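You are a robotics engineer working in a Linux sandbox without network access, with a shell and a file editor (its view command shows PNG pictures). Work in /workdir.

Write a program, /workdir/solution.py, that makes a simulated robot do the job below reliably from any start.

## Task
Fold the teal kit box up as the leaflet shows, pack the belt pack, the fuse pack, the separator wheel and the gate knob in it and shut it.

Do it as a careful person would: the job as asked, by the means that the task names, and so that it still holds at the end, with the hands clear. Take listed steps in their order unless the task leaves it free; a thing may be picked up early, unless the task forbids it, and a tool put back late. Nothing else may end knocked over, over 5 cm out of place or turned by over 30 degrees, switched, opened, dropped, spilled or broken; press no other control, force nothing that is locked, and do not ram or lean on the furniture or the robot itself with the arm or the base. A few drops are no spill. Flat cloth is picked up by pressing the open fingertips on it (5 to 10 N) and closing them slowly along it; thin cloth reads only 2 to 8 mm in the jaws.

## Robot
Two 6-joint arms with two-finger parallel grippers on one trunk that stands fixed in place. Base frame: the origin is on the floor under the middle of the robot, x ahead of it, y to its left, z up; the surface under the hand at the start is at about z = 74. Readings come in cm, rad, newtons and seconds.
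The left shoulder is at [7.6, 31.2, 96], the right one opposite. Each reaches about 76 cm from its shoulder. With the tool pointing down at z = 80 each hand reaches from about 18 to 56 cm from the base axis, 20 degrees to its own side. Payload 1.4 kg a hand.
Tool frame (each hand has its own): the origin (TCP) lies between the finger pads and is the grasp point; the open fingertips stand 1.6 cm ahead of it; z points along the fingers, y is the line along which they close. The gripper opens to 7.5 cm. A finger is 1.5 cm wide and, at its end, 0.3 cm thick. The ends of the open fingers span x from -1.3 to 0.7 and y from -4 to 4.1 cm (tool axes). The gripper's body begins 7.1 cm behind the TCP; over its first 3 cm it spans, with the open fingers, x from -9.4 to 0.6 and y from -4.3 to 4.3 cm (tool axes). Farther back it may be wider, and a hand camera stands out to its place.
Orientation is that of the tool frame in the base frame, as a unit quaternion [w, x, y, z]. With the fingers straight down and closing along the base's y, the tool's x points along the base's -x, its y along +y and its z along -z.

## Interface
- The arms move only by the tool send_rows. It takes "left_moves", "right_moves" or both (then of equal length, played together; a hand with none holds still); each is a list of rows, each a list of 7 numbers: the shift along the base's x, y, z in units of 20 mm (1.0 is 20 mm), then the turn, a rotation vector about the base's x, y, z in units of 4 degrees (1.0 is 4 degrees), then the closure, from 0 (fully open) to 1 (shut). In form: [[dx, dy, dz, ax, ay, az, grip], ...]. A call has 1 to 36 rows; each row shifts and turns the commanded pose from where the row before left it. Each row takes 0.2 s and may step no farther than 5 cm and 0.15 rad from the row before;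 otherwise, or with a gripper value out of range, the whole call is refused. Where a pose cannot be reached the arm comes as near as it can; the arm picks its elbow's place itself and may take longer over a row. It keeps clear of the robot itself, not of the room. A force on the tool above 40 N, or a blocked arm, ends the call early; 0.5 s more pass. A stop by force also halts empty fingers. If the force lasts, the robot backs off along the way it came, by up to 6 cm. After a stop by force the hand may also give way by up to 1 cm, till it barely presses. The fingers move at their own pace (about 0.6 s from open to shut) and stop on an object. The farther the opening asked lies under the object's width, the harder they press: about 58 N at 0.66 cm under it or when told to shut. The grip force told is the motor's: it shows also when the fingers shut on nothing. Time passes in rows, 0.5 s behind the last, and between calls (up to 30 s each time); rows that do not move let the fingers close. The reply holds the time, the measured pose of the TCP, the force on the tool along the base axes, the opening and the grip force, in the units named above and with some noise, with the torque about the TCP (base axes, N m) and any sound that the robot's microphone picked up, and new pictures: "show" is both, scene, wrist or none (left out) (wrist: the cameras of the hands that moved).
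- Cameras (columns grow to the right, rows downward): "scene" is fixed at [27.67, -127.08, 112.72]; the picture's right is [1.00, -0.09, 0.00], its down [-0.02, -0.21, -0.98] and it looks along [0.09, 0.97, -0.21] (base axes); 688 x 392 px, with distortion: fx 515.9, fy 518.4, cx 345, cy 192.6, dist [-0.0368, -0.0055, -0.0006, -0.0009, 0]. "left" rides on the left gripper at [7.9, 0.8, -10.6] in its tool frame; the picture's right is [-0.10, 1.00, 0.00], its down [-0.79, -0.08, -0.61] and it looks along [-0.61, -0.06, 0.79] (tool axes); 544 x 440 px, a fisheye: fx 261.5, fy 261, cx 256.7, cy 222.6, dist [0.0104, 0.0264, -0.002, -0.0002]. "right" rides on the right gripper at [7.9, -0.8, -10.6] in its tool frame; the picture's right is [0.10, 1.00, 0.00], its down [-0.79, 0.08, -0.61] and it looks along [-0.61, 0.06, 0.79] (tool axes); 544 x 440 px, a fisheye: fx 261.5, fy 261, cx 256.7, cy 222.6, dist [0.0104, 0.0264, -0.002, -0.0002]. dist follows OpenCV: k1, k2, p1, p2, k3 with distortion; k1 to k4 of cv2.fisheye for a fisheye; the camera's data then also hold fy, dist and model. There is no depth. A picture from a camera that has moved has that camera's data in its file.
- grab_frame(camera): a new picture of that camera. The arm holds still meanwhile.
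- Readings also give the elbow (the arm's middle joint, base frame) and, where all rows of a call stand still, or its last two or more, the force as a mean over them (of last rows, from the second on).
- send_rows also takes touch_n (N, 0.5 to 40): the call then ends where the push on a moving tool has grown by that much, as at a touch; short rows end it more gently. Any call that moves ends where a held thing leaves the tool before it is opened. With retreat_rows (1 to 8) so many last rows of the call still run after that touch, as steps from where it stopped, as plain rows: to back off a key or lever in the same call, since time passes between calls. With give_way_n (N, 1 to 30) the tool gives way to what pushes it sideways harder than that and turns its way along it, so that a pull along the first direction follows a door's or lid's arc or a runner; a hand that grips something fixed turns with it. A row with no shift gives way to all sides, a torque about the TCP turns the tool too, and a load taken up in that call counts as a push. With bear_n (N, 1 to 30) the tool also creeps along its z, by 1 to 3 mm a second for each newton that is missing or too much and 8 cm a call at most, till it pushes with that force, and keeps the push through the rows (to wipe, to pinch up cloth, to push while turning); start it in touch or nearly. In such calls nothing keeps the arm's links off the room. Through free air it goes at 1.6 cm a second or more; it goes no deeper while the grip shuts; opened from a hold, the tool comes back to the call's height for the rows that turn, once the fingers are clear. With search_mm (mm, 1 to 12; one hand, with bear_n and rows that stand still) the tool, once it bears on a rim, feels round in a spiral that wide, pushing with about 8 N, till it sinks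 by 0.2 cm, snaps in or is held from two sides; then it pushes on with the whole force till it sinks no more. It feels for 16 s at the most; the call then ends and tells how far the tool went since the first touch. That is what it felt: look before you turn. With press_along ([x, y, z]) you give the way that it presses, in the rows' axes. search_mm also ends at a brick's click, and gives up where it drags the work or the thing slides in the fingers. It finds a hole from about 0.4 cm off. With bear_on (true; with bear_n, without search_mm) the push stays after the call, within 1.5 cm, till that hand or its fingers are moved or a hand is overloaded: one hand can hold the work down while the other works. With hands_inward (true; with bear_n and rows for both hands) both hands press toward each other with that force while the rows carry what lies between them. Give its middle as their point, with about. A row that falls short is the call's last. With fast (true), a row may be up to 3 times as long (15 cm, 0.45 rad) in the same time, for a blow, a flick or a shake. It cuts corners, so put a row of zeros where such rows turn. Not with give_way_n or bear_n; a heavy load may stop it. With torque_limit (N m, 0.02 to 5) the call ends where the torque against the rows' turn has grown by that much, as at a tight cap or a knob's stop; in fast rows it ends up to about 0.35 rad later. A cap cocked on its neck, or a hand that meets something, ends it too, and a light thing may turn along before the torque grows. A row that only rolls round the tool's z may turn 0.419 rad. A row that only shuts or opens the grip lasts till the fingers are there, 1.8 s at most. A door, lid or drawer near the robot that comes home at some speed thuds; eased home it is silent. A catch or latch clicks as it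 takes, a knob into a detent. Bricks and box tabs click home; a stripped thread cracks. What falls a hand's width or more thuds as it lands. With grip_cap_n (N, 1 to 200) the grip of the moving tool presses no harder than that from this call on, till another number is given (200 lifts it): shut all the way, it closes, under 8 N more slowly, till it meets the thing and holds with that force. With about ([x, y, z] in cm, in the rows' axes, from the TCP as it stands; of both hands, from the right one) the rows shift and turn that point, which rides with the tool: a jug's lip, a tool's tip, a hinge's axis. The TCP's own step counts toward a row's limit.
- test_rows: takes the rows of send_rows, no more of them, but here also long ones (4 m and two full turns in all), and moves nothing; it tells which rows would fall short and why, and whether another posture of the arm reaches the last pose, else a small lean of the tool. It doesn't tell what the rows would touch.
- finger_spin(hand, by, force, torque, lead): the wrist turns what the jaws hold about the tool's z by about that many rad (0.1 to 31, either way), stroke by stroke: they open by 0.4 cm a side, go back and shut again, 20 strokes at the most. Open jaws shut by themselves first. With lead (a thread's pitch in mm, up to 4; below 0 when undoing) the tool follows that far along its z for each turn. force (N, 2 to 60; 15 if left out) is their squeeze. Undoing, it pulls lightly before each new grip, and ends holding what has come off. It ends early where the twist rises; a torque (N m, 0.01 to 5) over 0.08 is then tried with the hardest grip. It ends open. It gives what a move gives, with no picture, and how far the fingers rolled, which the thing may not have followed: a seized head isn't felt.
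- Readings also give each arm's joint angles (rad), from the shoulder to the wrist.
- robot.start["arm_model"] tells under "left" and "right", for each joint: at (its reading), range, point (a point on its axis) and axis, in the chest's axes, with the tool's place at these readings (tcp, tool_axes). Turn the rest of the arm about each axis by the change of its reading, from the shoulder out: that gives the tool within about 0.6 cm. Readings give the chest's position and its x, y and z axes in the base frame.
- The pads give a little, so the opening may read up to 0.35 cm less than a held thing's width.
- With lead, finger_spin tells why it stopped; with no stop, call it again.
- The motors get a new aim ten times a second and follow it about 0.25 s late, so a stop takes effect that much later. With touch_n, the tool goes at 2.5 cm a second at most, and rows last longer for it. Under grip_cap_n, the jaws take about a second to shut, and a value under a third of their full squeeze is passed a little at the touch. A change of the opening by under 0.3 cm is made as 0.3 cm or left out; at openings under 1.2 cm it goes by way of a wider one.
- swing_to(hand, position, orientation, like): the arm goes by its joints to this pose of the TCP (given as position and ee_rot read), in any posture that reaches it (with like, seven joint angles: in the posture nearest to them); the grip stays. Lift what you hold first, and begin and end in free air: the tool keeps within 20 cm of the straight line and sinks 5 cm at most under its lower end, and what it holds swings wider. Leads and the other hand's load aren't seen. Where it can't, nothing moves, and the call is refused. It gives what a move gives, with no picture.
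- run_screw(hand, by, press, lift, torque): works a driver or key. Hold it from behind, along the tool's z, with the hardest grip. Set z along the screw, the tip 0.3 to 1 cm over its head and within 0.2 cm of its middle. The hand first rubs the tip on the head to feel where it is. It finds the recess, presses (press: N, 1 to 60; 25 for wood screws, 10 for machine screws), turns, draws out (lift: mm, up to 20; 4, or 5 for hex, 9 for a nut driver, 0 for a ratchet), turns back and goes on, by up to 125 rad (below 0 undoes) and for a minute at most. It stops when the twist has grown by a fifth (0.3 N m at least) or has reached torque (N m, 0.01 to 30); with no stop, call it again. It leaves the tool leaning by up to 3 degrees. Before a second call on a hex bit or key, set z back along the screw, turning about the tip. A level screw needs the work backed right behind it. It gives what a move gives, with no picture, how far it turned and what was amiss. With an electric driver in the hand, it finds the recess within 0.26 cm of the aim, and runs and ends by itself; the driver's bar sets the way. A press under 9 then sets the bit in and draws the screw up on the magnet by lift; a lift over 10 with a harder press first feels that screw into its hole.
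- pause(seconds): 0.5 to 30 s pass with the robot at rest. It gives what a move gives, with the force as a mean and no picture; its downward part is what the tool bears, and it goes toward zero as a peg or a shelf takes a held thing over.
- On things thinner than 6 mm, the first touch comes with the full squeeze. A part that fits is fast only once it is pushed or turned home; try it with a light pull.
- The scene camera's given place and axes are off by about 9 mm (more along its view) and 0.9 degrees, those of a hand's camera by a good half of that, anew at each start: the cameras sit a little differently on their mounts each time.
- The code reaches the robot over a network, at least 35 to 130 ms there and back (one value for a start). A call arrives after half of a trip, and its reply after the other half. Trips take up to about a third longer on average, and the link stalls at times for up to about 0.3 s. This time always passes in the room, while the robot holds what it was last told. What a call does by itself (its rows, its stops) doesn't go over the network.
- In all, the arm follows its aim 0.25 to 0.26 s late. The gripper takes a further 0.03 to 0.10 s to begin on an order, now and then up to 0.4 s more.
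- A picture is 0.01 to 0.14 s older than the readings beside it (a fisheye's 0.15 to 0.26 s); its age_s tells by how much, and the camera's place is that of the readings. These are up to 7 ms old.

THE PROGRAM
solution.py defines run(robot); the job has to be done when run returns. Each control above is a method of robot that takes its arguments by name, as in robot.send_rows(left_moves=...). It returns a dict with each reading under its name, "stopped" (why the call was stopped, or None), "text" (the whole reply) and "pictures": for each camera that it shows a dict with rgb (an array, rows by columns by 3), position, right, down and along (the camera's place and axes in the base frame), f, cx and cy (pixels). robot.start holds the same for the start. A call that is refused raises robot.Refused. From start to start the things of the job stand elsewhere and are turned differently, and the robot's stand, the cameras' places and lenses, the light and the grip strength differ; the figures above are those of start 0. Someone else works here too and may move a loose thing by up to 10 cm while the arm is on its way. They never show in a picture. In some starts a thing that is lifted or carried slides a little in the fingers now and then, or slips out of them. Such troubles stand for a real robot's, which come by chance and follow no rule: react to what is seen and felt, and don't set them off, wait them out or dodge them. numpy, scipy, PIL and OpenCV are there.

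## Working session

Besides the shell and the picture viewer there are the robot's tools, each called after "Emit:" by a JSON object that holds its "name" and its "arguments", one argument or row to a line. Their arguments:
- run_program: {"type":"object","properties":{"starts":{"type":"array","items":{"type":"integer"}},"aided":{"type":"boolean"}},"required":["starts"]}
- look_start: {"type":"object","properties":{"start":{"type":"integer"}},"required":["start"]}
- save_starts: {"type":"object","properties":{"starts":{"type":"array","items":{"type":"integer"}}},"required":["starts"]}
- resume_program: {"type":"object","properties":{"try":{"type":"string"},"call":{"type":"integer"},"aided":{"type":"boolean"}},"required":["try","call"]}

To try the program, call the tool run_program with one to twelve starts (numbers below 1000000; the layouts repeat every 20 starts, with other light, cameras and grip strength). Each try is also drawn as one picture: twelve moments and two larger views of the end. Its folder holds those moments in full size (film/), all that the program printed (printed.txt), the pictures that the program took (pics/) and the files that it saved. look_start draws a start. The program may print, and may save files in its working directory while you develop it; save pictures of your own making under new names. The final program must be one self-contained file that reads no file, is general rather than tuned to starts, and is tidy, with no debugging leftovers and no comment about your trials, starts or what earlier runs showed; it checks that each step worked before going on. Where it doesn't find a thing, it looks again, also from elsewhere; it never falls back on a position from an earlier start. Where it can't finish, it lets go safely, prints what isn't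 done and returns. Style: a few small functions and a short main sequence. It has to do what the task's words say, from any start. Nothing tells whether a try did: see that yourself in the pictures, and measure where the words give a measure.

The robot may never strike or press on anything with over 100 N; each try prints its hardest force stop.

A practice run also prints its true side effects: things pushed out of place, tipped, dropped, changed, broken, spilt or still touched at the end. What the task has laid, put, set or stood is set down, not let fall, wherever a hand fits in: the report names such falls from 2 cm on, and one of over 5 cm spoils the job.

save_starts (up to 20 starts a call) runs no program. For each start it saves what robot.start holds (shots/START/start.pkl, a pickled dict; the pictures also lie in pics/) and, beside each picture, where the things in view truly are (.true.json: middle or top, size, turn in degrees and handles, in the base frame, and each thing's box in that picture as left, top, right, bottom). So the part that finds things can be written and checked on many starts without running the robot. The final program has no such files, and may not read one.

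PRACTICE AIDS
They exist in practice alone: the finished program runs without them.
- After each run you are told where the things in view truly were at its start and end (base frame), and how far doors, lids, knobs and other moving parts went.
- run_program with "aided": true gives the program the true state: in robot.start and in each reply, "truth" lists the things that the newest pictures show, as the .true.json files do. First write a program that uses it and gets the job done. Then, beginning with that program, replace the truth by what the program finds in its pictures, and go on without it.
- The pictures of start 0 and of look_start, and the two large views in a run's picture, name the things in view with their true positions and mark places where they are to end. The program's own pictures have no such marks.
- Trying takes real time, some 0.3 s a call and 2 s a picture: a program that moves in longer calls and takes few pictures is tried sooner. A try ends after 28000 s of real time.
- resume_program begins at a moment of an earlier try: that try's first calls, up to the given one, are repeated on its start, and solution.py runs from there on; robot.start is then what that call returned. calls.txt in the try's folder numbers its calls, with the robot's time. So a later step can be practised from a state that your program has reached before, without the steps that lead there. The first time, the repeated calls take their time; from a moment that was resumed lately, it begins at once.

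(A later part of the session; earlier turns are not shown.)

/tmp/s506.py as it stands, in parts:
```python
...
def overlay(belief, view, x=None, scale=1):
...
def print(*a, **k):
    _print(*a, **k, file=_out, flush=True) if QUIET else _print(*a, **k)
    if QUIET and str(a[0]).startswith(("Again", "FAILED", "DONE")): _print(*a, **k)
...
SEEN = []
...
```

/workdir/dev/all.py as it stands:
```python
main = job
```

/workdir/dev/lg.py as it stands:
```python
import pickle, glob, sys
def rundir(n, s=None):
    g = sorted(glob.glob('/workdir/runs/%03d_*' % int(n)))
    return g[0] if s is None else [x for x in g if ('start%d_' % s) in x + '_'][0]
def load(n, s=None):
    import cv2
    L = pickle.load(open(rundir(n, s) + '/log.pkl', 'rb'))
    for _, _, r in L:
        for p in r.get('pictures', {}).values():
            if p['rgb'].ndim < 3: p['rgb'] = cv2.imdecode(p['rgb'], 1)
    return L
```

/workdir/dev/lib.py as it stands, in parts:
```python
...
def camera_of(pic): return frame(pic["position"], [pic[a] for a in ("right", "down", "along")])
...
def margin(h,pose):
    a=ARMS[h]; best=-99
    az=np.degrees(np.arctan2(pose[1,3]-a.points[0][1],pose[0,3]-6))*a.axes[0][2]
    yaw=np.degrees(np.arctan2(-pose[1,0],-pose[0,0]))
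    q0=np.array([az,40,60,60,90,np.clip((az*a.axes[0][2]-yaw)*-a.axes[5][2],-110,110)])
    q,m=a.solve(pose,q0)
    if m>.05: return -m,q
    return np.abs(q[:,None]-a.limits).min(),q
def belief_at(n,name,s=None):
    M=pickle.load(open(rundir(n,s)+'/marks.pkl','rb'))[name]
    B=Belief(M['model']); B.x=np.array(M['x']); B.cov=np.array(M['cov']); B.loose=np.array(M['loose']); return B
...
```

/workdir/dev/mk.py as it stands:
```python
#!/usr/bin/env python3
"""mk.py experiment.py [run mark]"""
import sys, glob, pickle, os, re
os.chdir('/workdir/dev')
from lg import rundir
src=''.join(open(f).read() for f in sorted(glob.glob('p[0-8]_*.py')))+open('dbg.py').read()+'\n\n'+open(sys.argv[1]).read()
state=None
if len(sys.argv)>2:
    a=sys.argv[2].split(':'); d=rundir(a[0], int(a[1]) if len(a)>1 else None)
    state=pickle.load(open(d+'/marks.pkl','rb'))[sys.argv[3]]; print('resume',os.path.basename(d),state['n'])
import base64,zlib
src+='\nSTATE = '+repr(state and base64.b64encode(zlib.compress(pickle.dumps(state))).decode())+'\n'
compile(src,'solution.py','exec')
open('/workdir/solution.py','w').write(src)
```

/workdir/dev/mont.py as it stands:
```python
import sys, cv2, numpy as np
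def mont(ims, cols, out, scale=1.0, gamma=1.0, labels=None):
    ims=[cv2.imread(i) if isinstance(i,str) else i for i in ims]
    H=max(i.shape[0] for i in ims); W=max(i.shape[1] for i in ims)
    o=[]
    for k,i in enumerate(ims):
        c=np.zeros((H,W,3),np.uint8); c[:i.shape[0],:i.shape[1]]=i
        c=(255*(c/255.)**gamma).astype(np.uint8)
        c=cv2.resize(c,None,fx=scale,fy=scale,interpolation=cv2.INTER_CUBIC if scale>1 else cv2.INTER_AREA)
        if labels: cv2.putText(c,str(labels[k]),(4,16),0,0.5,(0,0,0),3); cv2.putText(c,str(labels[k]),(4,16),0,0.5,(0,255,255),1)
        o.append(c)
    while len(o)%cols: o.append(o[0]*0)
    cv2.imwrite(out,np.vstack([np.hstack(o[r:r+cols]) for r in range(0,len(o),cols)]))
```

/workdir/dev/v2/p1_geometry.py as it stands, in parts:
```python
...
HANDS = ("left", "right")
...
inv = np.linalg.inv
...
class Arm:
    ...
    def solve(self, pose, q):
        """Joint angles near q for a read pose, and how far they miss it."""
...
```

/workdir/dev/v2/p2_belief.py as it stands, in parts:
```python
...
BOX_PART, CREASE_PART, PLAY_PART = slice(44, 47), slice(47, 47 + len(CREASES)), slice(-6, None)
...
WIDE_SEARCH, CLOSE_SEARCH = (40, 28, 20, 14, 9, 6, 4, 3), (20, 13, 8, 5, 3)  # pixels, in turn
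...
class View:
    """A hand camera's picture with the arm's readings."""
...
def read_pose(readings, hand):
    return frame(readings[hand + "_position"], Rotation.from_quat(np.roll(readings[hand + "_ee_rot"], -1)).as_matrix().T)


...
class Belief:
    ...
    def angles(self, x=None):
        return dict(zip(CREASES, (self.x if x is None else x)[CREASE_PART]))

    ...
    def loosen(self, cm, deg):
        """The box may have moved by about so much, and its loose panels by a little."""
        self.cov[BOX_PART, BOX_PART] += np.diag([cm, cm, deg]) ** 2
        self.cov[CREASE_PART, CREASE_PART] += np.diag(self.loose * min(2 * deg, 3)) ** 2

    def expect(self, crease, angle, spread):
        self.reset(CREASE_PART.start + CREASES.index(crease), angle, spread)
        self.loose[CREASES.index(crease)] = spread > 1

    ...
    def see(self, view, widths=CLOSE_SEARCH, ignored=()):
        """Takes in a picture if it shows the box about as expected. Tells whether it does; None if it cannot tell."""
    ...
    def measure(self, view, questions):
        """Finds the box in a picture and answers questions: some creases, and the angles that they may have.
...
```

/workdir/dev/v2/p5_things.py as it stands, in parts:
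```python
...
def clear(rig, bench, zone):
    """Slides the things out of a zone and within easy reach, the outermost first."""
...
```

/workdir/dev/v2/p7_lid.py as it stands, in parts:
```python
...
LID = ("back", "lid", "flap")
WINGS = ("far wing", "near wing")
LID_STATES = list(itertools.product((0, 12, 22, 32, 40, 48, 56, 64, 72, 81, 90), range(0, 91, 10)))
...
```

View /workdir/runs/082_start125/film.png

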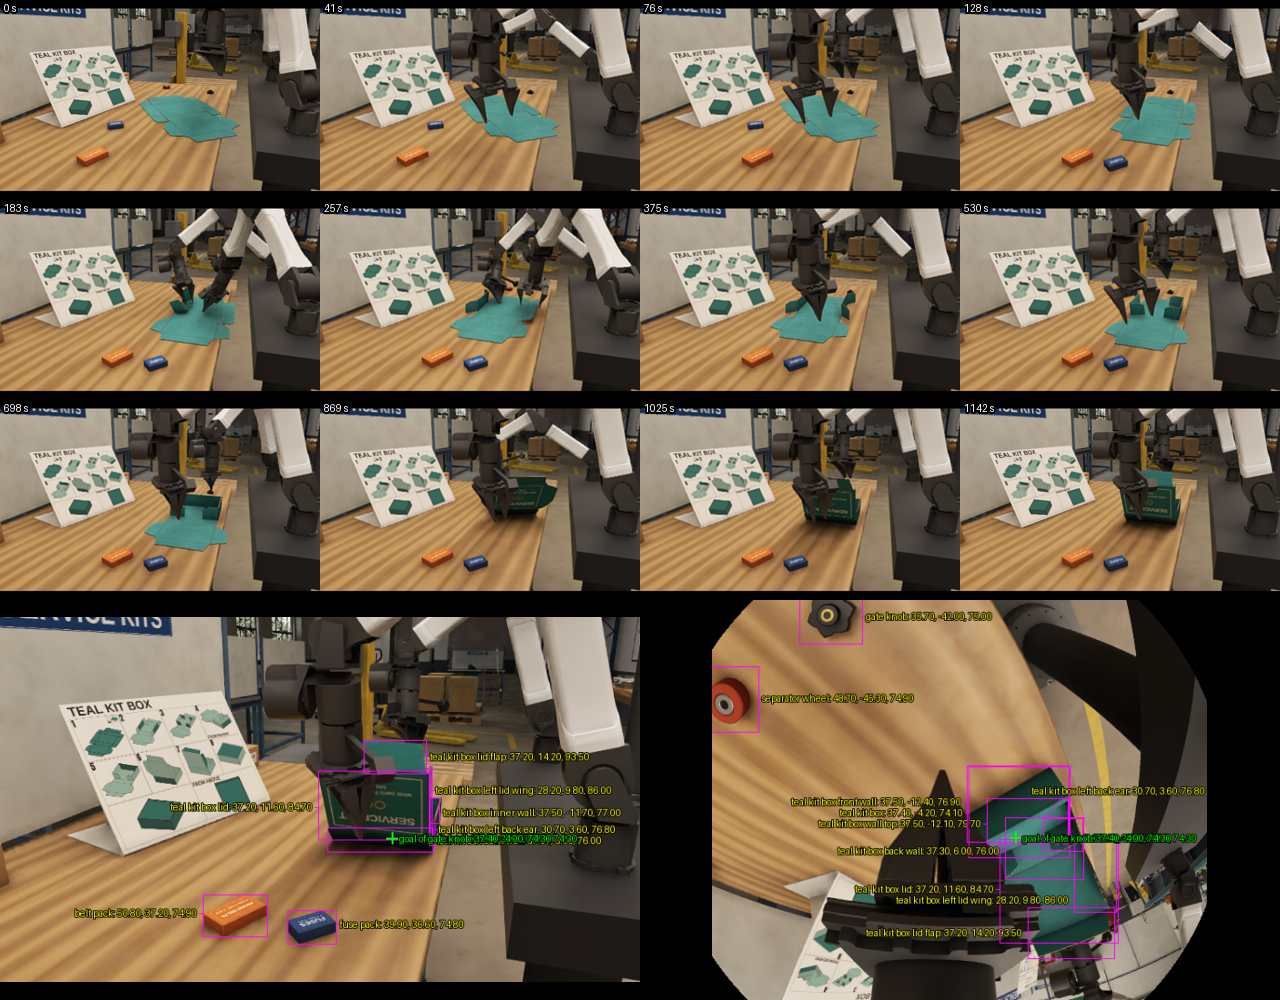

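```bash
cd /workdir/runs/082_start125; ls pics | grep png | tail -14; cat pics/647_right.json; sed -n 520,570p calls.txt | tr '\n' ';'; cd /workdir/dev; cat lib.py; python3 - <<'E'
import cv2,glob,numpy as np
fs=sorted(glob.glob('/workdir/runs/082_start125/pics/*.png'))[-9:]
ims=[cv2.putText(cv2.imread(f),f.split('/')[-1],(10,25),0,0.8,(0,255,255),2) for f in fs]
cv2.imwrite('/tmp/a.png',np.vstack([np.hstack(ims[i:i+3]) for i in (0,3,6)]))
E
```

```text
562_right.png
566_right.png
570_right.png
577_left.png
591_right.png
595_right.png
599_right.png
606_right.png
611_right.png
617_left.png
629_right.png
634_right.png
647_right.png
651_right.png
{"position": [27.17, -17.34, 105.11], "right": [-0.1403, 0.9857, 0.0931], "down": [0.5751, 0.0046, 0.8181], "along": [0.8059, 0.1684, -0.5676], "f": 261.5, "cx": 256.7, "cy": 222.6, "fy": 261.0, "dist": [0.0104, 0.0264, -0.002, -0.0002], "model": "fisheye", "age_s": 0.163}520 942.7 s send_rows;521 947.1 s send_rows;522 948.1 s pause;523 948.2 s grab_frame;524 951.3 s send_rows;525 953.3 s send_rows;526 961.1 s send_rows;527 964.2 s send_rows;528 972.8 s pause;529 976.6 s send_rows;530 978.1 s send_rows;531 980.1 s send_rows;532 983.9 s send_rows;533 987.6 s send_rows;534 989.8 s send_rows;535 990.8 s pause;536 990.9 s grab_frame;537 995.8 s send_rows;538 998.0 s send_rows;539 999.0 s pause;540 999.0 s grab_frame;541 1003.0 s send_rows;542 1005.2 s send_rows;543 1006.2 s pause;544 1006.4 s grab_frame;545 1008.3 s send_rows;546 1010.9 s send_rows;547 1015.5 s send_rows;548 1017.5 s send_rows;549 1019.4 s send_rows;550 1020.4 s pause;551 1020.6 s grab_frame;552 1024.6 s send_rows;553 1028.4 s send_rows;554 1029.4 s pause;555 1029.5 s grab_frame;556 1030.8 s send_rows;557 1032.1 s send_rows;558 1032.9 s send_rows;559 1035.7 s send_rows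;560 1036.7 s pause;561 1036.8 s grab_frame;562 1039.3 s send_rows;563 1041.5 s send_rows;564 1047.1 s send_rows;565 1055.6 s pause;566 1058.4 s send_rows;567 1060.0 s send_rows;568 1061.9 s send_rows;569 1065.3 s send_rows;570 1069.9 s send_rows;import glob, os
os.chdir('/workdir/dev')
exec(''.join(open(f).read() for f in sorted(glob.glob('p[0-8]_*.py')))+open('dbg.py').read())
from lg import *
from mont import mont
def start(s): return pickle.load(open(f'/workdir/shots/{s}/start.pkl','rb'))
def truth(s):
    import json
    d={}
    for c in ['scene','left','right']:
        for t in json.load(open(f'/workdir/shots/{s}/pics/000_{c}.true.json'))['things']:
            d[t['name']]=t
    return d
def camera_of(pic): return frame(pic["position"], [pic[a] for a in ("right", "down", "along")])
S2=start(2); ARMS={h:Arm(S2,h) for h in HANDS}
def margin(h,pose):
    a=ARMS[h]; best=-99
    az=np.degrees(np.arctan2(pose[1,3]-a.points[0][1],pose[0,3]-6))*a.axes[0][2]
    yaw=np.degrees(np.arctan2(-pose[1,0],-pose[0,0]))
    q0=np.array([az,40,60,60,90,np.clip((az*a.axes[0][2]-yaw)*-a.axes[5][2],-110,110)])
    q,m=a.solve(pose,q0)
    if m>.05: return -m,q
    return np.abs(q[:,None]-a.limits).min(),q
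def belief_at(n,name,s=None):
    M=pickle.load(open(rundir(n,s)+'/marks.pkl','rb'))[name]
    B=Belief(M['model']); B.x=np.array(M['x']); B.cov=np.array(M['cov']); B.loose=np.array(M['loose']); return B
def views_of(L):
    out=[]
    for i,(name,kw,r) in enumerate(L):
        if 'left_position' in r: now=r
        for h in HANDS:
            if h in r.get('pictures',{}) and name!='start':
                v=View(h,r['pictures'][h],now); v.i=i; v.truth=r.get('truth'); v.now=now; out.append(v)
    return out

# ---- rough shape of an arm, as spheres (offline planning only)
def _toolspheres():
    S=[]
    for x in (-8,-5.5,-3,-0.7):
        for y in (-2.9,0,2.9): S.append((x,y,-8.6,1.7))
    for x in (-6,-2.5):
        for y in (-3.5,0,3.5): S.append((x,y,-11,2))
    S+= [(-4.3,0,-14,3.2),(2.5,0,-10,1.8),(5,0,-10.5,2),(8.3,0,-11,2.8)]
    return np.array(S,float)
TOOLS=_toolspheres()
def spheres(h,pose,gap=7.5,q=None):
    if q is None: m,q=margin(h,pose)
    tool,P,A=ARMS[h].chain(q)
    S=[np.c_[apply(pose,TOOLS[:,:3]),TOOLS[:,3]]]
    F=[(x,s*(gap/2+0.15+0.07*(1.6-z)),z,0.3+0.07*(1.6-z)) for s in (-1,1) for z in (1.3,0,-1.5,-3,-4.5,-6) for x in np.arange(0.3,-1.3-(1.6-z)*0.93,-1.2)]
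    F=np.array(F); S.append(np.c_[apply(pose,F[:,:3]),F[:,3]])
    c=P[5]-pose[:3,2]*3.6; out=unit(P[4]-c)
    S.append([[*(c+out*k),3.3] for k in (0,3.5,7)])
    S.append([[*P[3],3.6],[*(P[3]+out*4),3.2]])
    S.append([[*((P[3]+c)/2+out*5.5),3.2]])
    S.append([[*(P[2]+(P[3]-P[2])*t),4.3] for t in np.linspace(0,0.9,8)])
    S.append([[*(P[1]+(P[2]-P[1])*t),4.5] for t in np.linspace(0,1,8)])
    return np.vstack(S)
def gap_between(a,b):
    d=np.linalg.norm(a[:,None,:3]-b[None,:,:3],axis=-1)-a[:,None,3]-b[None,:,3]
    i,j=np.unravel_index(d.argmin(),d.shape); return d.min(),i,j
def plate_gap(a):
    a=a[:-8]; d=np.c_[np.maximum(a[:,0]-17,0),np.maximum(np.maximum(80-a[:,2],a[:,2]-86),0)]
    return (np.linalg.norm(d,axis=1)-a[:,3]).min()
def check(B,left=None,right=None,gl=0,gr=7.5):
    out=[];S={}
    for h,p,g in (("left",left,gl),("right",right,gr)):
        if p is None: continue
        m,q=margin(h,B@p); S[h]=spheres(h,B@p,g,q)
        out.append("%s lim %.0f elbow %.0f plate %.1f low %.1f"%(h[0],m,q[2],plate_gap(S[h]),(S[h][:len(TOOLS),2]-S[h][:len(TOOLS),3]).min()-TABLE))
    if len(S)==2: out.append("apart %.1f (%d,%d)"%gap_between(S["left"],S["right"]))
    return " | ".join(out)
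def card_gap(S, box, angles):
    best=(99,None)
    for name,pose in panel_poses(angles).items():
        p=apply(inv(box@pose),S[:,:3]); c=np.array(PANELS[name][3]); n=unit((np.roll(c,-1,0)-c)[:,::-1]*[1,-1])
        out=np.maximum((p[:,:2]@n.T-(c*n).sum(1)).max(1),0)
        d=(np.hypot(out,p[:,2])-S[:,3]-CARD).min()
        if d<best[0] and abs((box@pose)[2,2])<0.99: best=(d,name)
    return best
```

View /tmp/a.png

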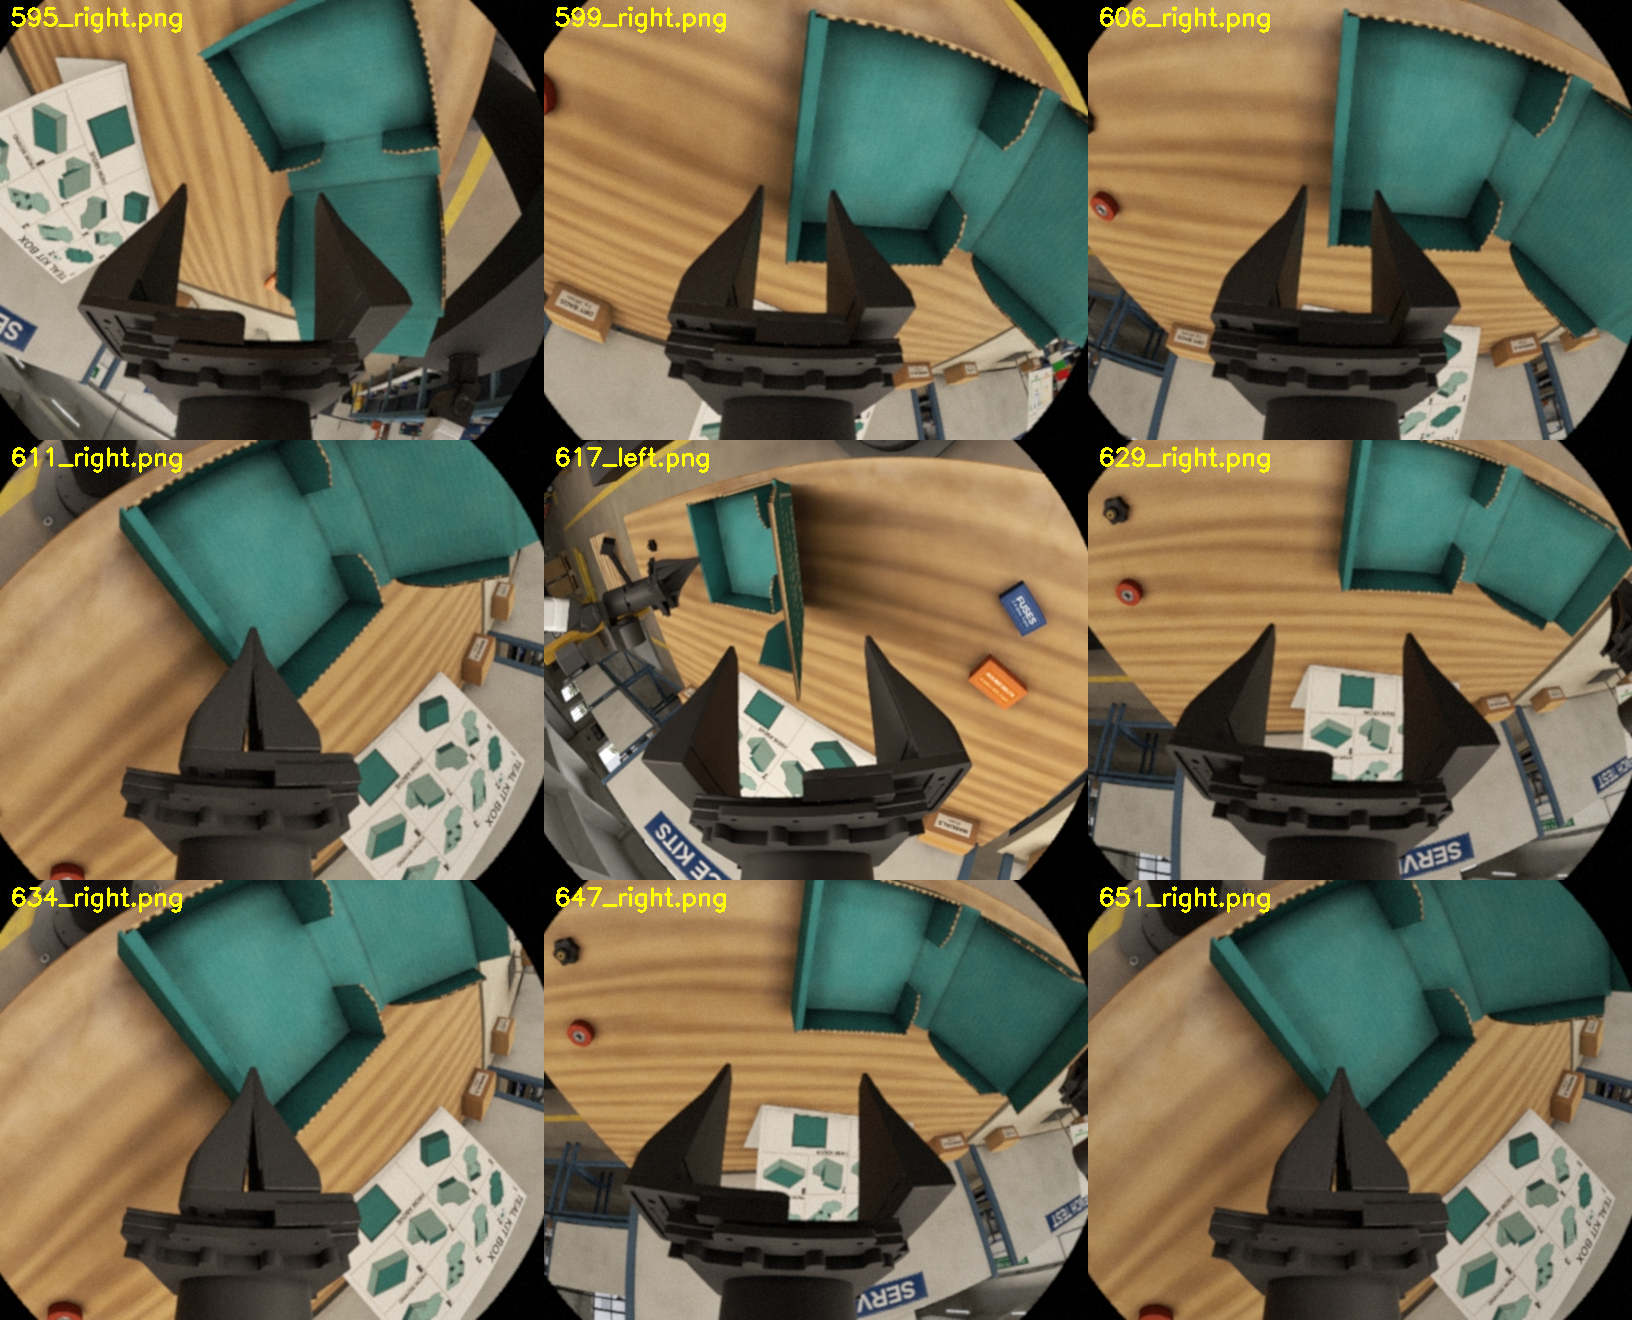

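```bash
cd /workdir/dev; ./mk.py all.py
```

```text
(no output)
```

Emit:
{"name": "run_program", "arguments": {
  "starts": [125,123],
  "aided": true
}}

```text
start 125: the program ran to its end; ended at 1249 s after 714 calls; force stops 0; side effects: none; picture: runs/083_start125/film.png
truly, at the start (base frame, cm): teal kit box middle [46.4, -11.5, 74.1], turned 38.0 degrees; belt pack middle [57.7, 38.9, 74.9], turned 67.0 degrees; teal kit box inside top [46.3, -11.4, 74.3], turned 38.0 degrees; fuse pack middle [62.5, 17.1, 74.8], turned 37.0 degrees; separator wheel middle [62.2, -45.1, 74.9], turned 90.0 degrees; gate knob middle [35.7, -42.0, 75.0], turned -61.0 degrees; teal kit box left lid wing middle [24.2, -1.3, 74.1], turned to 0.0 degrees (shut 90.0, open 0.0); teal kit box lid middle [33.4, 5.4, 74.1], turned to -0.0 degrees (shut 90.0, open 0.0); teal kit box lid flap middle [27.3, 13.2, 74.1], turned to 0.0 degrees (shut 90.0, open 0.0); teal kit box left back ear middle [30.0, -10.6, 74.1], turned to 0.0 degrees (shut 90.0, open 0.0); teal kit box back wall middle [39.7, -2.9, 74.1], turned to -0.0 degrees (shut 90.0, open 0.0); teal kit box right lid wing middle [42.1, 12.5, 74.1], turned to 0.0 degrees (shut 90.0, open 0.0); teal kit box left side middle [36.6, -19.1, 74.1], turned to 0.0 degrees (shut 90.0, open 0.0); teal kit box right back ear middle [49.7, 4.6, 74.1], turned to 0.0 degrees (shut 90.0, open 0.0); teal kit box left front ear middle [43.2, -27.6, 74.1], turned to -0.0 degrees (shut 90.0, open 0.0); teal kit box front wall middle [53.1, -20.2, 74.1], turned to -0.0 degrees (shut 90.0, open 0.0)
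truly, at the end (base frame, cm): teal kit box wall top middle [38.3, -11.5, 79.7], turned to 85.5 degrees (shut 90.0, open 0.0); teal kit box front wall middle [38.3, -11.8, 76.9], turned to 89.5 degrees (shut 90.0, open 0.0); teal kit box left front ear middle [31.5, -11.6, 76.9], turned to 89.6 degrees (shut 90.0, open 0.0); teal kit box inner wall middle [38.3, -11.1, 77.0], turned to 93.8 degrees (shut 90.0, open 0.0); teal kit box lid flap middle [38.2, -10.6, 77.4], turned to 87.6 degrees (shut 90.0, open 0.0); teal kit box back wall middle [37.9, 4.7, 76.9], turned to 87.7 degrees (shut 90.0, open 0.0); teal kit box left back ear middle [31.1, 4.1, 76.9], turned to 89.6 degrees (shut 90.0, open 0.0); teal kit box lid middle [38.1, -2.9, 79.7], turned to 92.2 degrees (shut 90.0, open 0.0); teal kit box left lid wing middle [29.0, -3.5, 77.5], turned to 93.6 degrees (shut 90.0, open 0.0); teal kit box left side middle [28.4, -3.8, 76.9], turned to 89.3 degrees (shut 90.0, open 0.0); teal kit box right side middle [47.7, -3.4, 76.9], turned to 90.0 degrees (shut 90.0, open 0.0)
truly, parts that move: teal kit box left lid wing turns from 90 (shut) to 0 (open) degrees: 0 at the start, -0.1 to 158.9 on the way, 93.6 at the end; teal kit box lid turns from 90 (shut) to 0 (open) degrees: -0 at the start, -0.2 to 92.2 on the way, 92.2 at the end; teal kit box lid flap turns from 90 (shut) to 0 (open) degrees: 0 at the start, -53.2 to 98.1 on the way, 87.6 at the end; teal kit box left back ear turns from 90 (shut) to 0 (open) degrees: 0 at the start, -21.5 to 172 on the way, 89.6 at the end; teal kit box back wall turns from 90 (shut) to 0 (open) degrees: -0 at the start, -0.1 to 90.5 on the way, 87.7 at the end; teal kit box right lid wing turns from 90 (shut) to 0 (open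) degrees: 0 at the start, 0 to 159.8 on the way, 94.4 at the end; teal kit box left side turns from 90 (shut) to 0 (open) degrees: 0 at the start, 0 to 144 on the way, 89.3 at the end; teal kit box right back ear turns from 90 (shut) to 0 (open) degrees: 0 at the start, -47 to 172 on the way, 89.8 at the end
DONE

start 123: the program ran to its end; ended at 1319 s after 734 calls; force stops 0; side effects: none; picture: runs/083_start123/film.png
truly, at the start (base frame, cm): teal kit box middle [35.6, -0.3, 74.1], turned 27.0 degrees; belt pack middle [46.9, 33.4, 74.9], turned -13.0 degrees; teal kit box inside top [35.6, -0.2, 74.3], turned 27.0 degrees; fuse pack middle [35.1, 34.2, 74.8], turned 138.0 degrees; separator wheel middle [45.6, -25.7, 74.9], turned 168.0 degrees; gate knob middle [46.0, -36.8, 75.0], turned -47.0 degrees; teal kit box left front ear middle [29.5, -15.5, 74.1], turned to -0.0 degrees (shut 90.0, open 0.0); teal kit box back wall middle [30.7, 9.4, 74.1], turned to -0.0 degrees (shut 90.0, open 0.0); teal kit box left side middle [24.6, -5.9, 74.1], turned to 0.0 degrees (shut 90.0, open 0.0); teal kit box front wall middle [40.6, -10.1, 74.1], turned to -0.0 degrees (shut 90.0, open 0.0); teal kit box wall top middle [42.0, -12.8, 74.1], turned to -0.0 degrees (shut 90.0, open 0.0); teal kit box lid middle [26.0, 18.7, 74.1], turned to -0.0 degrees (shut 90.0, open 0.0); teal kit box inner wall middle [43.4, -15.5, 74.1], turned to -0.0 degrees (shut 90.0, open 0.0); teal kit box right back ear middle [41.8, 14.9, 74.1], turned to 0.0 degrees (shut 90.0, open 0.0); teal kit box right lid wing middle [35.9, 24.1, 74.1], turned to 0.0 degrees (shut 90.0, open 0.0); teal kit box left back ear middle [19.7, 3.7, 74.1], turned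 to 0.0 degrees (shut 90.0, open 0.0)
truly, at the end (base frame, cm): teal kit box middle [40.0, -4.3, 74.1], turned 2.0 degrees; teal kit box wall top middle [40.3, -12.2, 79.7], turned to 85.4 degrees (shut 90.0, open 0.0); teal kit box front wall middle [40.3, -12.5, 76.9], turned to 89.5 degrees (shut 90.0, open 0.0); teal kit box left front ear middle [33.5, -12.4, 76.9], turned to 89.6 degrees (shut 90.0, open 0.0); teal kit box inner wall middle [40.3, -11.8, 77.0], turned to 93.8 degrees (shut 90.0, open 0.0); teal kit box lid flap middle [40.2, -11.4, 77.3], turned to 87.5 degrees (shut 90.0, open 0.0); teal kit box back wall middle [39.8, 3.9, 76.9], turned to 87.7 degrees (shut 90.0, open 0.0); teal kit box lid middle [40.0, -3.6, 79.7], turned to 92.2 degrees (shut 90.0, open 0.0); teal kit box left back ear middle [33.0, 3.3, 76.9], turned to 89.6 degrees (shut 90.0, open 0.0); teal kit box left side middle [30.3, -4.7, 76.9], turned to 89.3 degrees (shut 90.0, open 0.0); teal kit box left lid wing middle [30.9, -4.3, 77.5], turned to 93.0 degrees (shut 90.0, open 0.0); teal kit box right side middle [49.7, -4.0, 76.9], turned to 89.3 degrees (shut 90.0, open 0.0); leaflet middle [67.8, 10.2, 87.3], turned -92.0 degrees
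truly, parts that move: teal kit box left front ear turns from 90 (shut) to 0 (open) degrees: -0 at the start, -27.9 to 172 on the way, 89.6 at the end; teal kit box back wall turns from 90 (shut) to 0 (open) degrees: -0 at the start, -0.1 to 90.5 on the way, 87.7 at the end; teal kit box left side turns from 90 (shut) to 0 (open) degrees: 0 at the start, 0 to 147 on the way, 89.3 at the end; teal kit box front wall turns from 90 (shut) to 0 (open) degrees: -0 at the start, -0.2 to 90.5 on the way, 89.5 at the end; teal kit box wall top turns from 90 (shut) to 0 (open) degrees: -0 at the start, -0.3 to 97.1 on the way, 85.4 at the end; teal kit box lid turns from 90 (shut) to 0 (open) degrees: -0 at the start, -0.2 to 92.2 on the way, 92.2 at the end; teal kit box inner wall turns from 90 (shut) to 0 (open) degrees: -0 at the start, -0 to 111 on the way, 93.8 at the end; teal kit box right back ear turns from 90 (shut) to 0 (open) degrees: 0 at the start, -31.8 to 172 on the way, 89.4 at the end
DONE
```

```bash
cd /workdir/dev; grep -n "@\|seen" ../runs/083_start125/out.txt | cut -c1-230 | tail -32; cat lg.py
```

```text
31:204 seen     t 294 box (43.2 -12.1 -1.5) true (42.8 -12 -1) | nesi 85/85 nefrea -9/-8 nebaea -9/-8 fabaea -22/-25 | 124/119 188/204 263/251
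32:@ near_side 205
34:224 seen     t 335 box (43.3 -11.8 -1.2) true (42.8 -12 -1) | nesi 82/81 nebaea 89/87 | 361/309 387/338 419/371
35:@ near_back_ear 225
37:244 seen     t 378 box (43.2 -11.8 -1.6) true (42.9 -11.9 -1) | nesi 77/77 nefrea 89/89 | 260/168 265/276 281/301
38:@ near_front_ear 245
41:282 seen     t 444 box (37.2 -8.4 1) true (36.7 -8.6 1) | fasi 78/78 fabaea 89/88 | 161/160 171/177 221/231
42:@ far_back_ear 283
44:302 seen     t 488 box (37 -8.3 0.6) true (36.7 -8.6 1) | fasi 75/75 fafrea 89/89 | 94/108 135/143 158/188
45:@ far_front_ear 303
62:367 seen     t 602 box (37.1 -8.7 -0.6) true (36.7 -8.7 -1) | fr 90/91 ri 80/89 in 100/90 nesi 89/89 nefrea 90/84 fasi 90/91 fafrea 90/84 | 233/250 198/222 261/284
63:@ rolled 368
66:385 seen     t 630 box (37.1 -8.6 -0.6) true (36.7 -8.7 0) | ri 88/81 nefrea 90/83 fafrea 90/82 | 188/192 205/204 255/259
67:@ front_wall 386
77:450 seen     t 755 box (38.5 -3.7 0.1) true (37.9 -3.9 0) | ri 87/90 ba -0/35 li 17/22 fl -11/-6 nesi 89/86 nebaea 89/90 fasi 90/94 | 175/179 159/187 257/292
78:@ back_wall 451
85:492 seen     t 836 box (41.8 -12.4 20.3) true (41.6 -12.6 20) | ri 86/90 in 93/90 ba 40/41 li 15/15 fl -20/-17 nesi 89/90 fasi 90/91 fawi 95/94 | 235/248 125/132 175/183
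86:496 seen     t 844 box (41.9 -12.5 20.2) true (41.6 -12.6 20) | ri 86/90 in 93/90 | 190/184 222/218
87:@ far_wing 497
92:528 seen     t 905 box (41.7 -12.3 20.8) true (41.4 -12.5 21) | ri 86/90 in 93/90 ba 41/38 newi 95/100 | 195/199 125/131 174/182
93:532 seen     t 913 box (41.9 -12.3 20.6) true (41.4 -12.5 21) | ri 86/90 in 93/90 ba 41/36 fl -20/-16 newi 95/94 | 220/223 252/241
94:@ near_wing 533
101:573 seen     t 989 box (38.5 -4 1.1) true (37.7 -4.3 1) | ri 85/90 in 94/90 ba 36/18 fl 54/46 nesi 89/86 fasi 90/94 | 268/221 169/183 275/301
102:@ flap 574
104:591 seen     t 1037 box (38.4 -4.1 1.1) true (37.8 -4.3 1) | ri 85/90 in 94/90 ba 90/41 li 18/20 fl 54/52 fasi 90/93 | 159/175 164/181 294/297
105:@ back_wall 592
110:@ belt 612
115:@ fuse 632
120:@ sepa 651
125:@ gate 670
135:713 seen     t 1244 box (39.1 -3.2 1.3) true (38.1 -3.6 1) | ri 86/90 in 94/90 ba 88/89 li 92/100 fl 88/90 nesi 89/84 nebaea 90/80 fasi 90/97 | 162/169 139/182 239/259
136:@ lid 714
import pickle, glob, sys
def rundir(n, s=None):
    g = sorted(glob.glob('/workdir/runs/%03d_*' % int(n)))
    return g[0] if s is None else [x for x in g if ('start%d_' % s) in x + '_'][0]
def load(n, s=None):
    import cv2
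    L = pickle.load(open(rundir(n, s) + '/log.pkl', 'rb'))
    for _, _, r in L:
        for p in r.get('pictures', {}).values():
            if p['rgb'].ndim < 3: p['rgb'] = cv2.imdecode(p['rgb'], 1)
    return L
```

```bash
cd /workdir/dev; cat > t52.py <<'E'
from lib import *
import json, sys
from PIL import Image
def view_from(run, name, B):
    h=name.split('_')[1]
    pic=json.load(open(f'/workdir/runs/{run}/pics/{name}.json')); pic['rgb']=np.array(Image.open(f'/workdir/runs/{run}/pics/{name}.png').convert('RGB'))
    tool=camera_of(pic)@inv(MOUNT[h])
    m,q=margin(h,tool); q,m=B.arms[h].solve(tool,q)
    r={h+'_joint angles':np.radians(np.insert(q,2,0)),h+'_position':tool[:3,3],h+'_ee_rot':np.roll(Rotation.from_matrix(tool[:3,:3]).as_quat(),1)}
    return View(h,pic,r)
L=load(83,125); S=L[0][2]
MOUNT={h:inv(read_pose(S,h))@camera_of(S['pictures'][h]) for h in HANDS}
if __name__=='__main__':
    B=belief_at(83,'near_wing',125); run='082_start125'
    def show(t): print(t,B.place,{k:round(float(B.angles()[k])) for k in LID+WINGS},SEEN[-4:]); SEEN.clear()
    ims=[]
    def look(n):
        B.loosen(.3,.7); v=view_from(run,n,B); print(B.see(v,WIDE_SEARCH),end=' '); show(n); ims.append(overlay(B,v))
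    def meas(n):
        B.loosen(1,2); v=view_from(run,n,B)
        states=[(90,90,90)]+[(*s,B.angles()['flap']) for s in LID_STATES]
        print(B.measure(v,[(LID,states),(['flap'],np.c_[-24:130:6])]),end=' '); show(n); ims.append(overlay(B,v))
    look('599_right'); B.x[BOX_PART]=38,-4,0; B.loosen(1,3); look('606_right'); look('611_right'); look('617_left')
    for n,a in zip(LID,(24,10,55)): B.expect(n,a,8)
    meas('629_right'); look('634_right'); meas('647_right'); look('651_right')
    cv2.imwrite('/tmp/a.png',np.vstack([np.hstack(ims[4:6]),np.hstack(ims[6:8])]))
E
python3 t52.py
```

```text
True 599_right [ 41.91 -12.29  21.69] {'back': 38, 'lid': 17, 'flap': -16, 'far wing': 97, 'near wing': 94} ['200/270']
True 606_right [37.89 -4.33  0.73] {'back': 40, 'lid': 18, 'flap': -13, 'far wing': 98, 'near wing': 93} ['246/325']
True 611_right [37.93 -4.37  0.55] {'back': 40, 'lid': 18, 'flap': -11, 'far wing': 97, 'near wing': 93} ['161/175']
True 617_left [37.96 -4.52  1.  ] {'back': 41, 'lid': 17, 'flap': -4, 'far wing': 95, 'near wing': 96} ['338/335']
True 629_right [38.38 -4.    0.45] {'back': 19, 'lid': 13, 'flap': 41, 'far wing': 100, 'near wing': 89} ['171/197', '251/316']
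True 634_right [38.2  -4.03  0.75] {'back': 18, 'lid': 17, 'flap': 41, 'far wing': 98, 'near wing': 90} ['143/175']
True 647_right [38.13 -3.94  0.7 ] {'back': 38, 'lid': 25, 'flap': 50, 'far wing': 94, 'near wing': 93} ['157/186', '259/296']
True 651_right [37.97 -3.97  0.62] {'back': 41, 'lid': 21, 'flap': 51, 'far wing': 95, 'near wing': 93} ['147/162']
```

View /tmp/a.png

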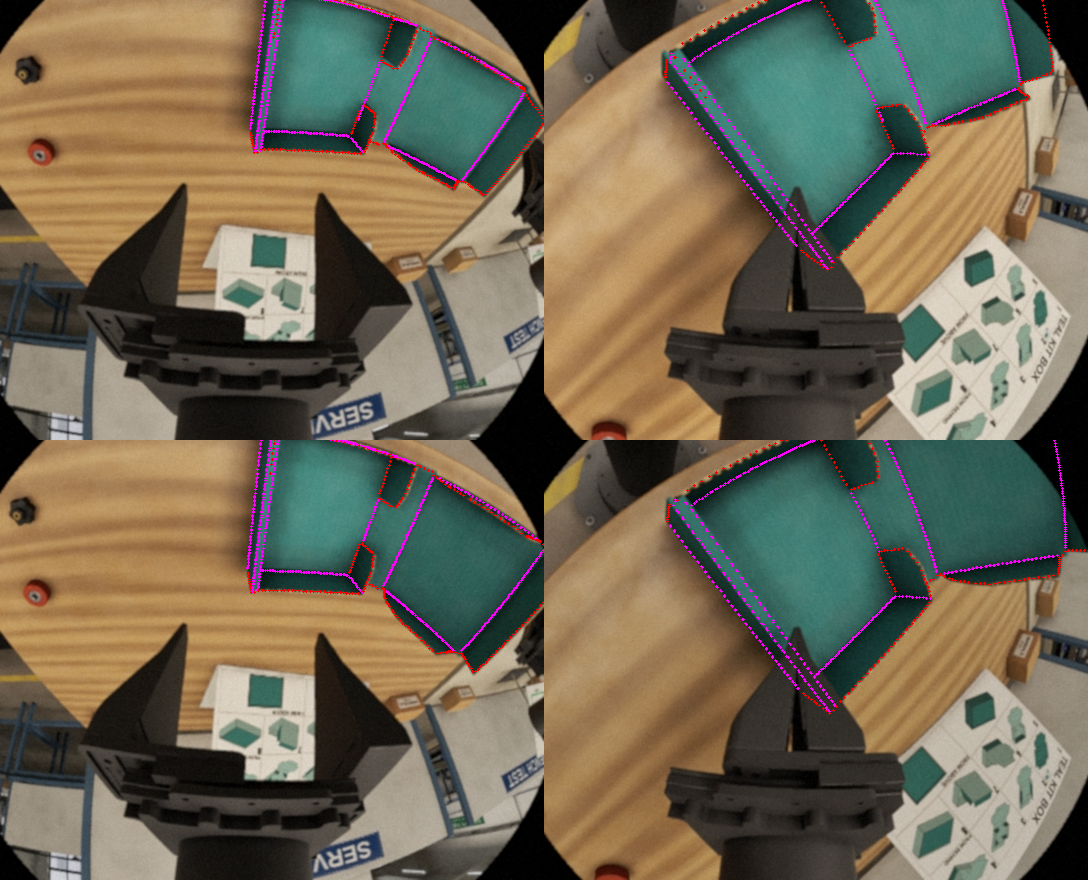

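```bash
cd /workdir/dev; cat dry.py | head -150
```

```text
#!/usr/bin/env python3
"""dry.py starts... [-v] [-dx=1]: plays the job on ideal arms and prints tight clearances."""
import sys, traceback
exec(compile(open("/workdir/dev/lib.py").read(),"lib","exec"))
OPT=dict(a[1:].split('=') for a in sys.argv[1:] if '=' in a)
class DryRobot:
    def __init__(s): s.start=dict(S2); s.angles={}; s.n=0; s.n0=0; s.boxtrue=None; s.skip=set()
    def pause(s,seconds): return dict(s.rig.now,text='')
    def swing_to(s,**k): return s.rig.now
    def grab_frame(s,camera): pass
SHOWN=set()
class DryRig(Rig):
    verbose="-v" in sys.argv
    def look(s,*a,**k): pass
    def view(s,h): return None
    def set(s,h,pose,push,grip):
        q,_=s.belief.arms[h].solve(pose,read_joints(s.now,h)); s.now=dict(s.now)
        s.now[h+"_joint angles"]=np.insert(np.radians(q),2,0); s.now[h+"_position"]=pose[:3,3]
        s.now[h+"_ee_rot"]=np.roll(Rotation.from_matrix(pose[:3,:3]).as_quat(),1); s.now[h+"_force"]=-2*push; s.now[h+"_grip_width"]=max(7.5*(1-grip),s.holding)
        return q
    def send(s,rows,**o):
        w=dict(apart=(99,),plate=(99,),lim=(99,),low=(99,),card=(99,),elbow=(999,),leaf=(99,),step=(99,))
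        n=len(next(iter(rows.values())))
        for i in range(n):
            for h in rows:
                d=between(s.aim[h],rows[h][i][0]); w["step"]=min(w["step"],(round(min(5-np.linalg.norm(d[:3]),8.59-np.linalg.norm(d[3:])),1),i,h))
                s.aim[h],s.goal[h],s.push[h],s.grip[h]=rows[h][i]; s.set(h,*rows[h][i][1:])
            if i%2 and i<n-1: continue
            for kind,poses in (("pose",s.goal),("aim",s.aim)):
                Q={h:s.belief.arms[h].solve(poses[h],read_joints(s.now,h))[0] for h in HANDS}
                S={h:spheres(h,poses[h],s.now[h+"_grip_width"],Q[h]) for h in HANDS}
                d,a,b=gap_between(S["left"],S["right"]); w["apart"]=min(w["apart"],(round(d,1),i,kind,int(a),int(b)))
                for h in rows:
                    w["plate"]=min(w["plate"],(round(plate_gap(S[h]),1),i,kind,h))
                    m=np.abs(Q[h][:,None]-ARMS[h].limits); w["lim"]=min(w["lim"],(round(m.min()),i,h,int(m.min(1).argmin())))
                    w["elbow"]=min(w["elbow"],(round(Q[h][2]),i,h))
                    if kind=="pose":
                        body=np.r_[S[h][:len(TOOLS)],S[h][-22:]]
                        w["low"]=min(w["low"],(round((body[:,2]-body[:,3]).min()-TABLE,1),i,h))
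                        d,name=card_gap(S[h] if s.free else body,s.box,s.belief.angles()); w["card"]=min(w["card"],(round(d,1),i,h,name))
                        w["leaf"]=min(w["leaf"],(round(gap_between(S[h],s.leaf)[0],1),i,h))
        bad={k:tuple(float(x) if isinstance(x,np.floating) else x for x in v) for k,v in w.items() if v[0]<dict(apart=4.5,plate=1.8,lim=5,low=2.5,card=1,elbow=38,leaf=1.5,step=0.3)[k] or s.verbose}
        if bad:
            st=">".join(f"{f.name}:{LINE(f.lineno)}" for f in traceback.extract_stack() if f.filename=="<string>" and f.name not in("move","go","play","<genexpr>","<module>","job","fold","fold_on_lid","fold_back","repeat","work","fold_up","lock_front"))
            key=(s.tag,st,tuple((k,round(v[0]/(3 if k in('lim','elbow') else .7))) for k,v in bad.items()))
            if key not in SHOWN: print(" ",s.tag,st,"rows",n,bad)
            SHOWN.add(key)
        s.robot.n+=1
        return 0
    def move(s,paths,speed=10,**k):
        s.free=speed>=8
        if k.get("grip_cap_n")==35 and s.tag in THINGS: s.holding=THINGS[s.tag][0][1]
        if k.get("grip_cap_n") in (30,50): s.holding=0.3
        if k.get("grip_cap_n")==200:
            if s.holding>1: s.true[s.tag]=np.r_[apply(s.box,(*THINGS[s.tag][1],0))[:2],0]
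            s.holding=0
        return Rig.move(s,paths,speed,**k)
ENDS=np.cumsum([open(f).read().count('\n') for f in sorted(glob.glob('p[0-8]_*.py'))])
def LINE(n): return n-np.r_[0,ENDS][np.searchsorted(ENDS,n)]
def note(*a,**k): pass
def compare(rig,tag): pass
def mark(*a): pass
def glance(rig,bench,hand,name):
    if "slide" == traceback.extract_stack()[-2].name: rig.true[name]=bench.places[name].copy(); print("   slid",name,"to",rig.true[name][:2].round())
    bench.places[name]=rig.true[name].copy(); return True
def setang(rig,**k):
    for c,a in k.items():
        rig.belief.expect(c,a,2)
        for ear in hanging_on([c])[1:] if 'side' in c else (): rig.belief.expect(ear,-15,2)
def after(f,effect):
    def g(rig,*a):
        rig.tag=a[0] if a else f.__name__; r=f(rig,*a); effect(rig,*a); return r
    g.__name__=f.__name__; return g
OUT={"flap":55,"far wing":98,"near wing":98}
fold_side,fold_ear=(after(f,lambda rig,c,_:setang(rig,**{c:OUT.get(c,90)})) for f in (fold_side,fold_ear))
fold_aloft=after(fold_aloft,lambda rig,c:setang(rig,back=18 if c=='flap' else 39+float(OPT.get('db',0)),lid=15))
roll_front=after(roll_front,lambda rig:None); seat_tabs=after(seat_tabs,lambda rig:setattr(rig,'clicks',2))
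Flap.bend=(lambda f:lambda s,rig,a:(f(s,rig,a),setang(rig,**{rig.tag:OUT.get(rig.tag,90)})))(Flap.bend)
raise_front=(lambda f:lambda rig:(f(rig),setang(rig,front=90,rim=90,inner=90)))(raise_front)
push_lid=(lambda f:lambda rig,b,l:(f(rig,b,l),setang(rig,**(dict(back=42,lid=20) if b<90 else dict(back=90,lid=66))))[0])(push_lid)
tuck_flap=after(tuck_flap,lambda rig:setang(rig,back=90,lid=90,flap=90))
pack=(lambda f:lambda rig,bench,name:(setattr(rig,'tag',name),f(rig,bench,name)))(pack)
bring_box=(lambda f:lambda rig,bench,x,y,a=0:(f(rig,bench,x,y,a),rig.belief.x.__setitem__(BOX_PART,(x+float(OPT.get('dx',0)),y+float(OPT.get('dy',0)),a+float(OPT.get('da',0))))))(bring_box)
Belief.measure=Belief.see=lambda *a,**k:True
D=pickle.load(open('bench53.pkl','rb'))
for st in [int(a) for a in sys.argv[1:] if a[0]!="-"]:
    print("start",st); T=truth(st); R=DryRobot(); rig=R.rig=DryRig(R); rig.tag="start"; rig.holding=0
    rig.belief.x[BOX_PART]=*T['teal kit box']['centre'][:2],T['teal kit box']['yaw']
    bench=Bench.__new__(Bench)
    if st in D: bench.__dict__.update(D[st][2]); bench.near=42 if bench.near==40 else bench.near
    else: bench.top=(GRID[...,0]>17)&(abs(GRID[...,1]+3)<56)&~((GRID[...,0]>60)&(abs(GRID[...,1]+4)<16)); bench.far,bench.near=37,42
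    bench.places={k:np.r_[T[k]['centre'][:2],T[k]['yaw']] for k in THINGS}; rig.true={k:v.copy() for k,v in bench.places.items()}
    foot=[(GRID[i,j,0],GRID[i,j,1]) for j in range(35,95) for i in [np.argmax((GRID[:,0,0]>45)&~bench.top[:,j])] if i and GRID[i,j,0]<77]
    x0=min(p[0] for p in foot); rig.leaf=np.array([(x+.6*h,y,TABLE+.8*h,0) for x,y in foot if x<x0+9 for h in range(0,28,2)])
    for h in HANDS:
        pose=station(h,*BOX_VIEWS[-1]); rig.goal[h]=rig.aim[h]=pose
        rig.now=dict(rig.now); rig.now[h+"_joint angles"]=np.insert(np.radians(margin(h,pose)[1]),2,0); rig.set(h,pose,np.zeros(3),0)
    rig.park(*HANDS)
    try:
        if "-things" in sys.argv:
            bring_box(rig,bench,bench.far,-11.5); rig.belief.x[BOX_PART]=38,-4,0
            setang(rig,**{c:OUT.get(c,90) for c in CREASES}); setang(rig,back=48,lid=8)
            for name in THINGS: pack(rig,bench,name)
        elif "-lid" in sys.argv:
            bring_box(rig,bench,bench.far,-11.5); rig.belief.x[BOX_PART]=bench.far,-9,0
            setang(rig,**{c:90 for c in CREASES if c not in hanging_on(["back"])}); setang(rig,**{c:90 for c in EARS}); rig.clicks=2; print("-----"); fold_up(rig,bench)
        else: job(rig,bench)
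    except Failed as e: print("  FAILED",rig.tag,[f"{f.name}:{LINE(f.lineno)}" for f in traceback.extract_tb(e.__traceback__)][2:],e)
    print("  calls",R.n)
```

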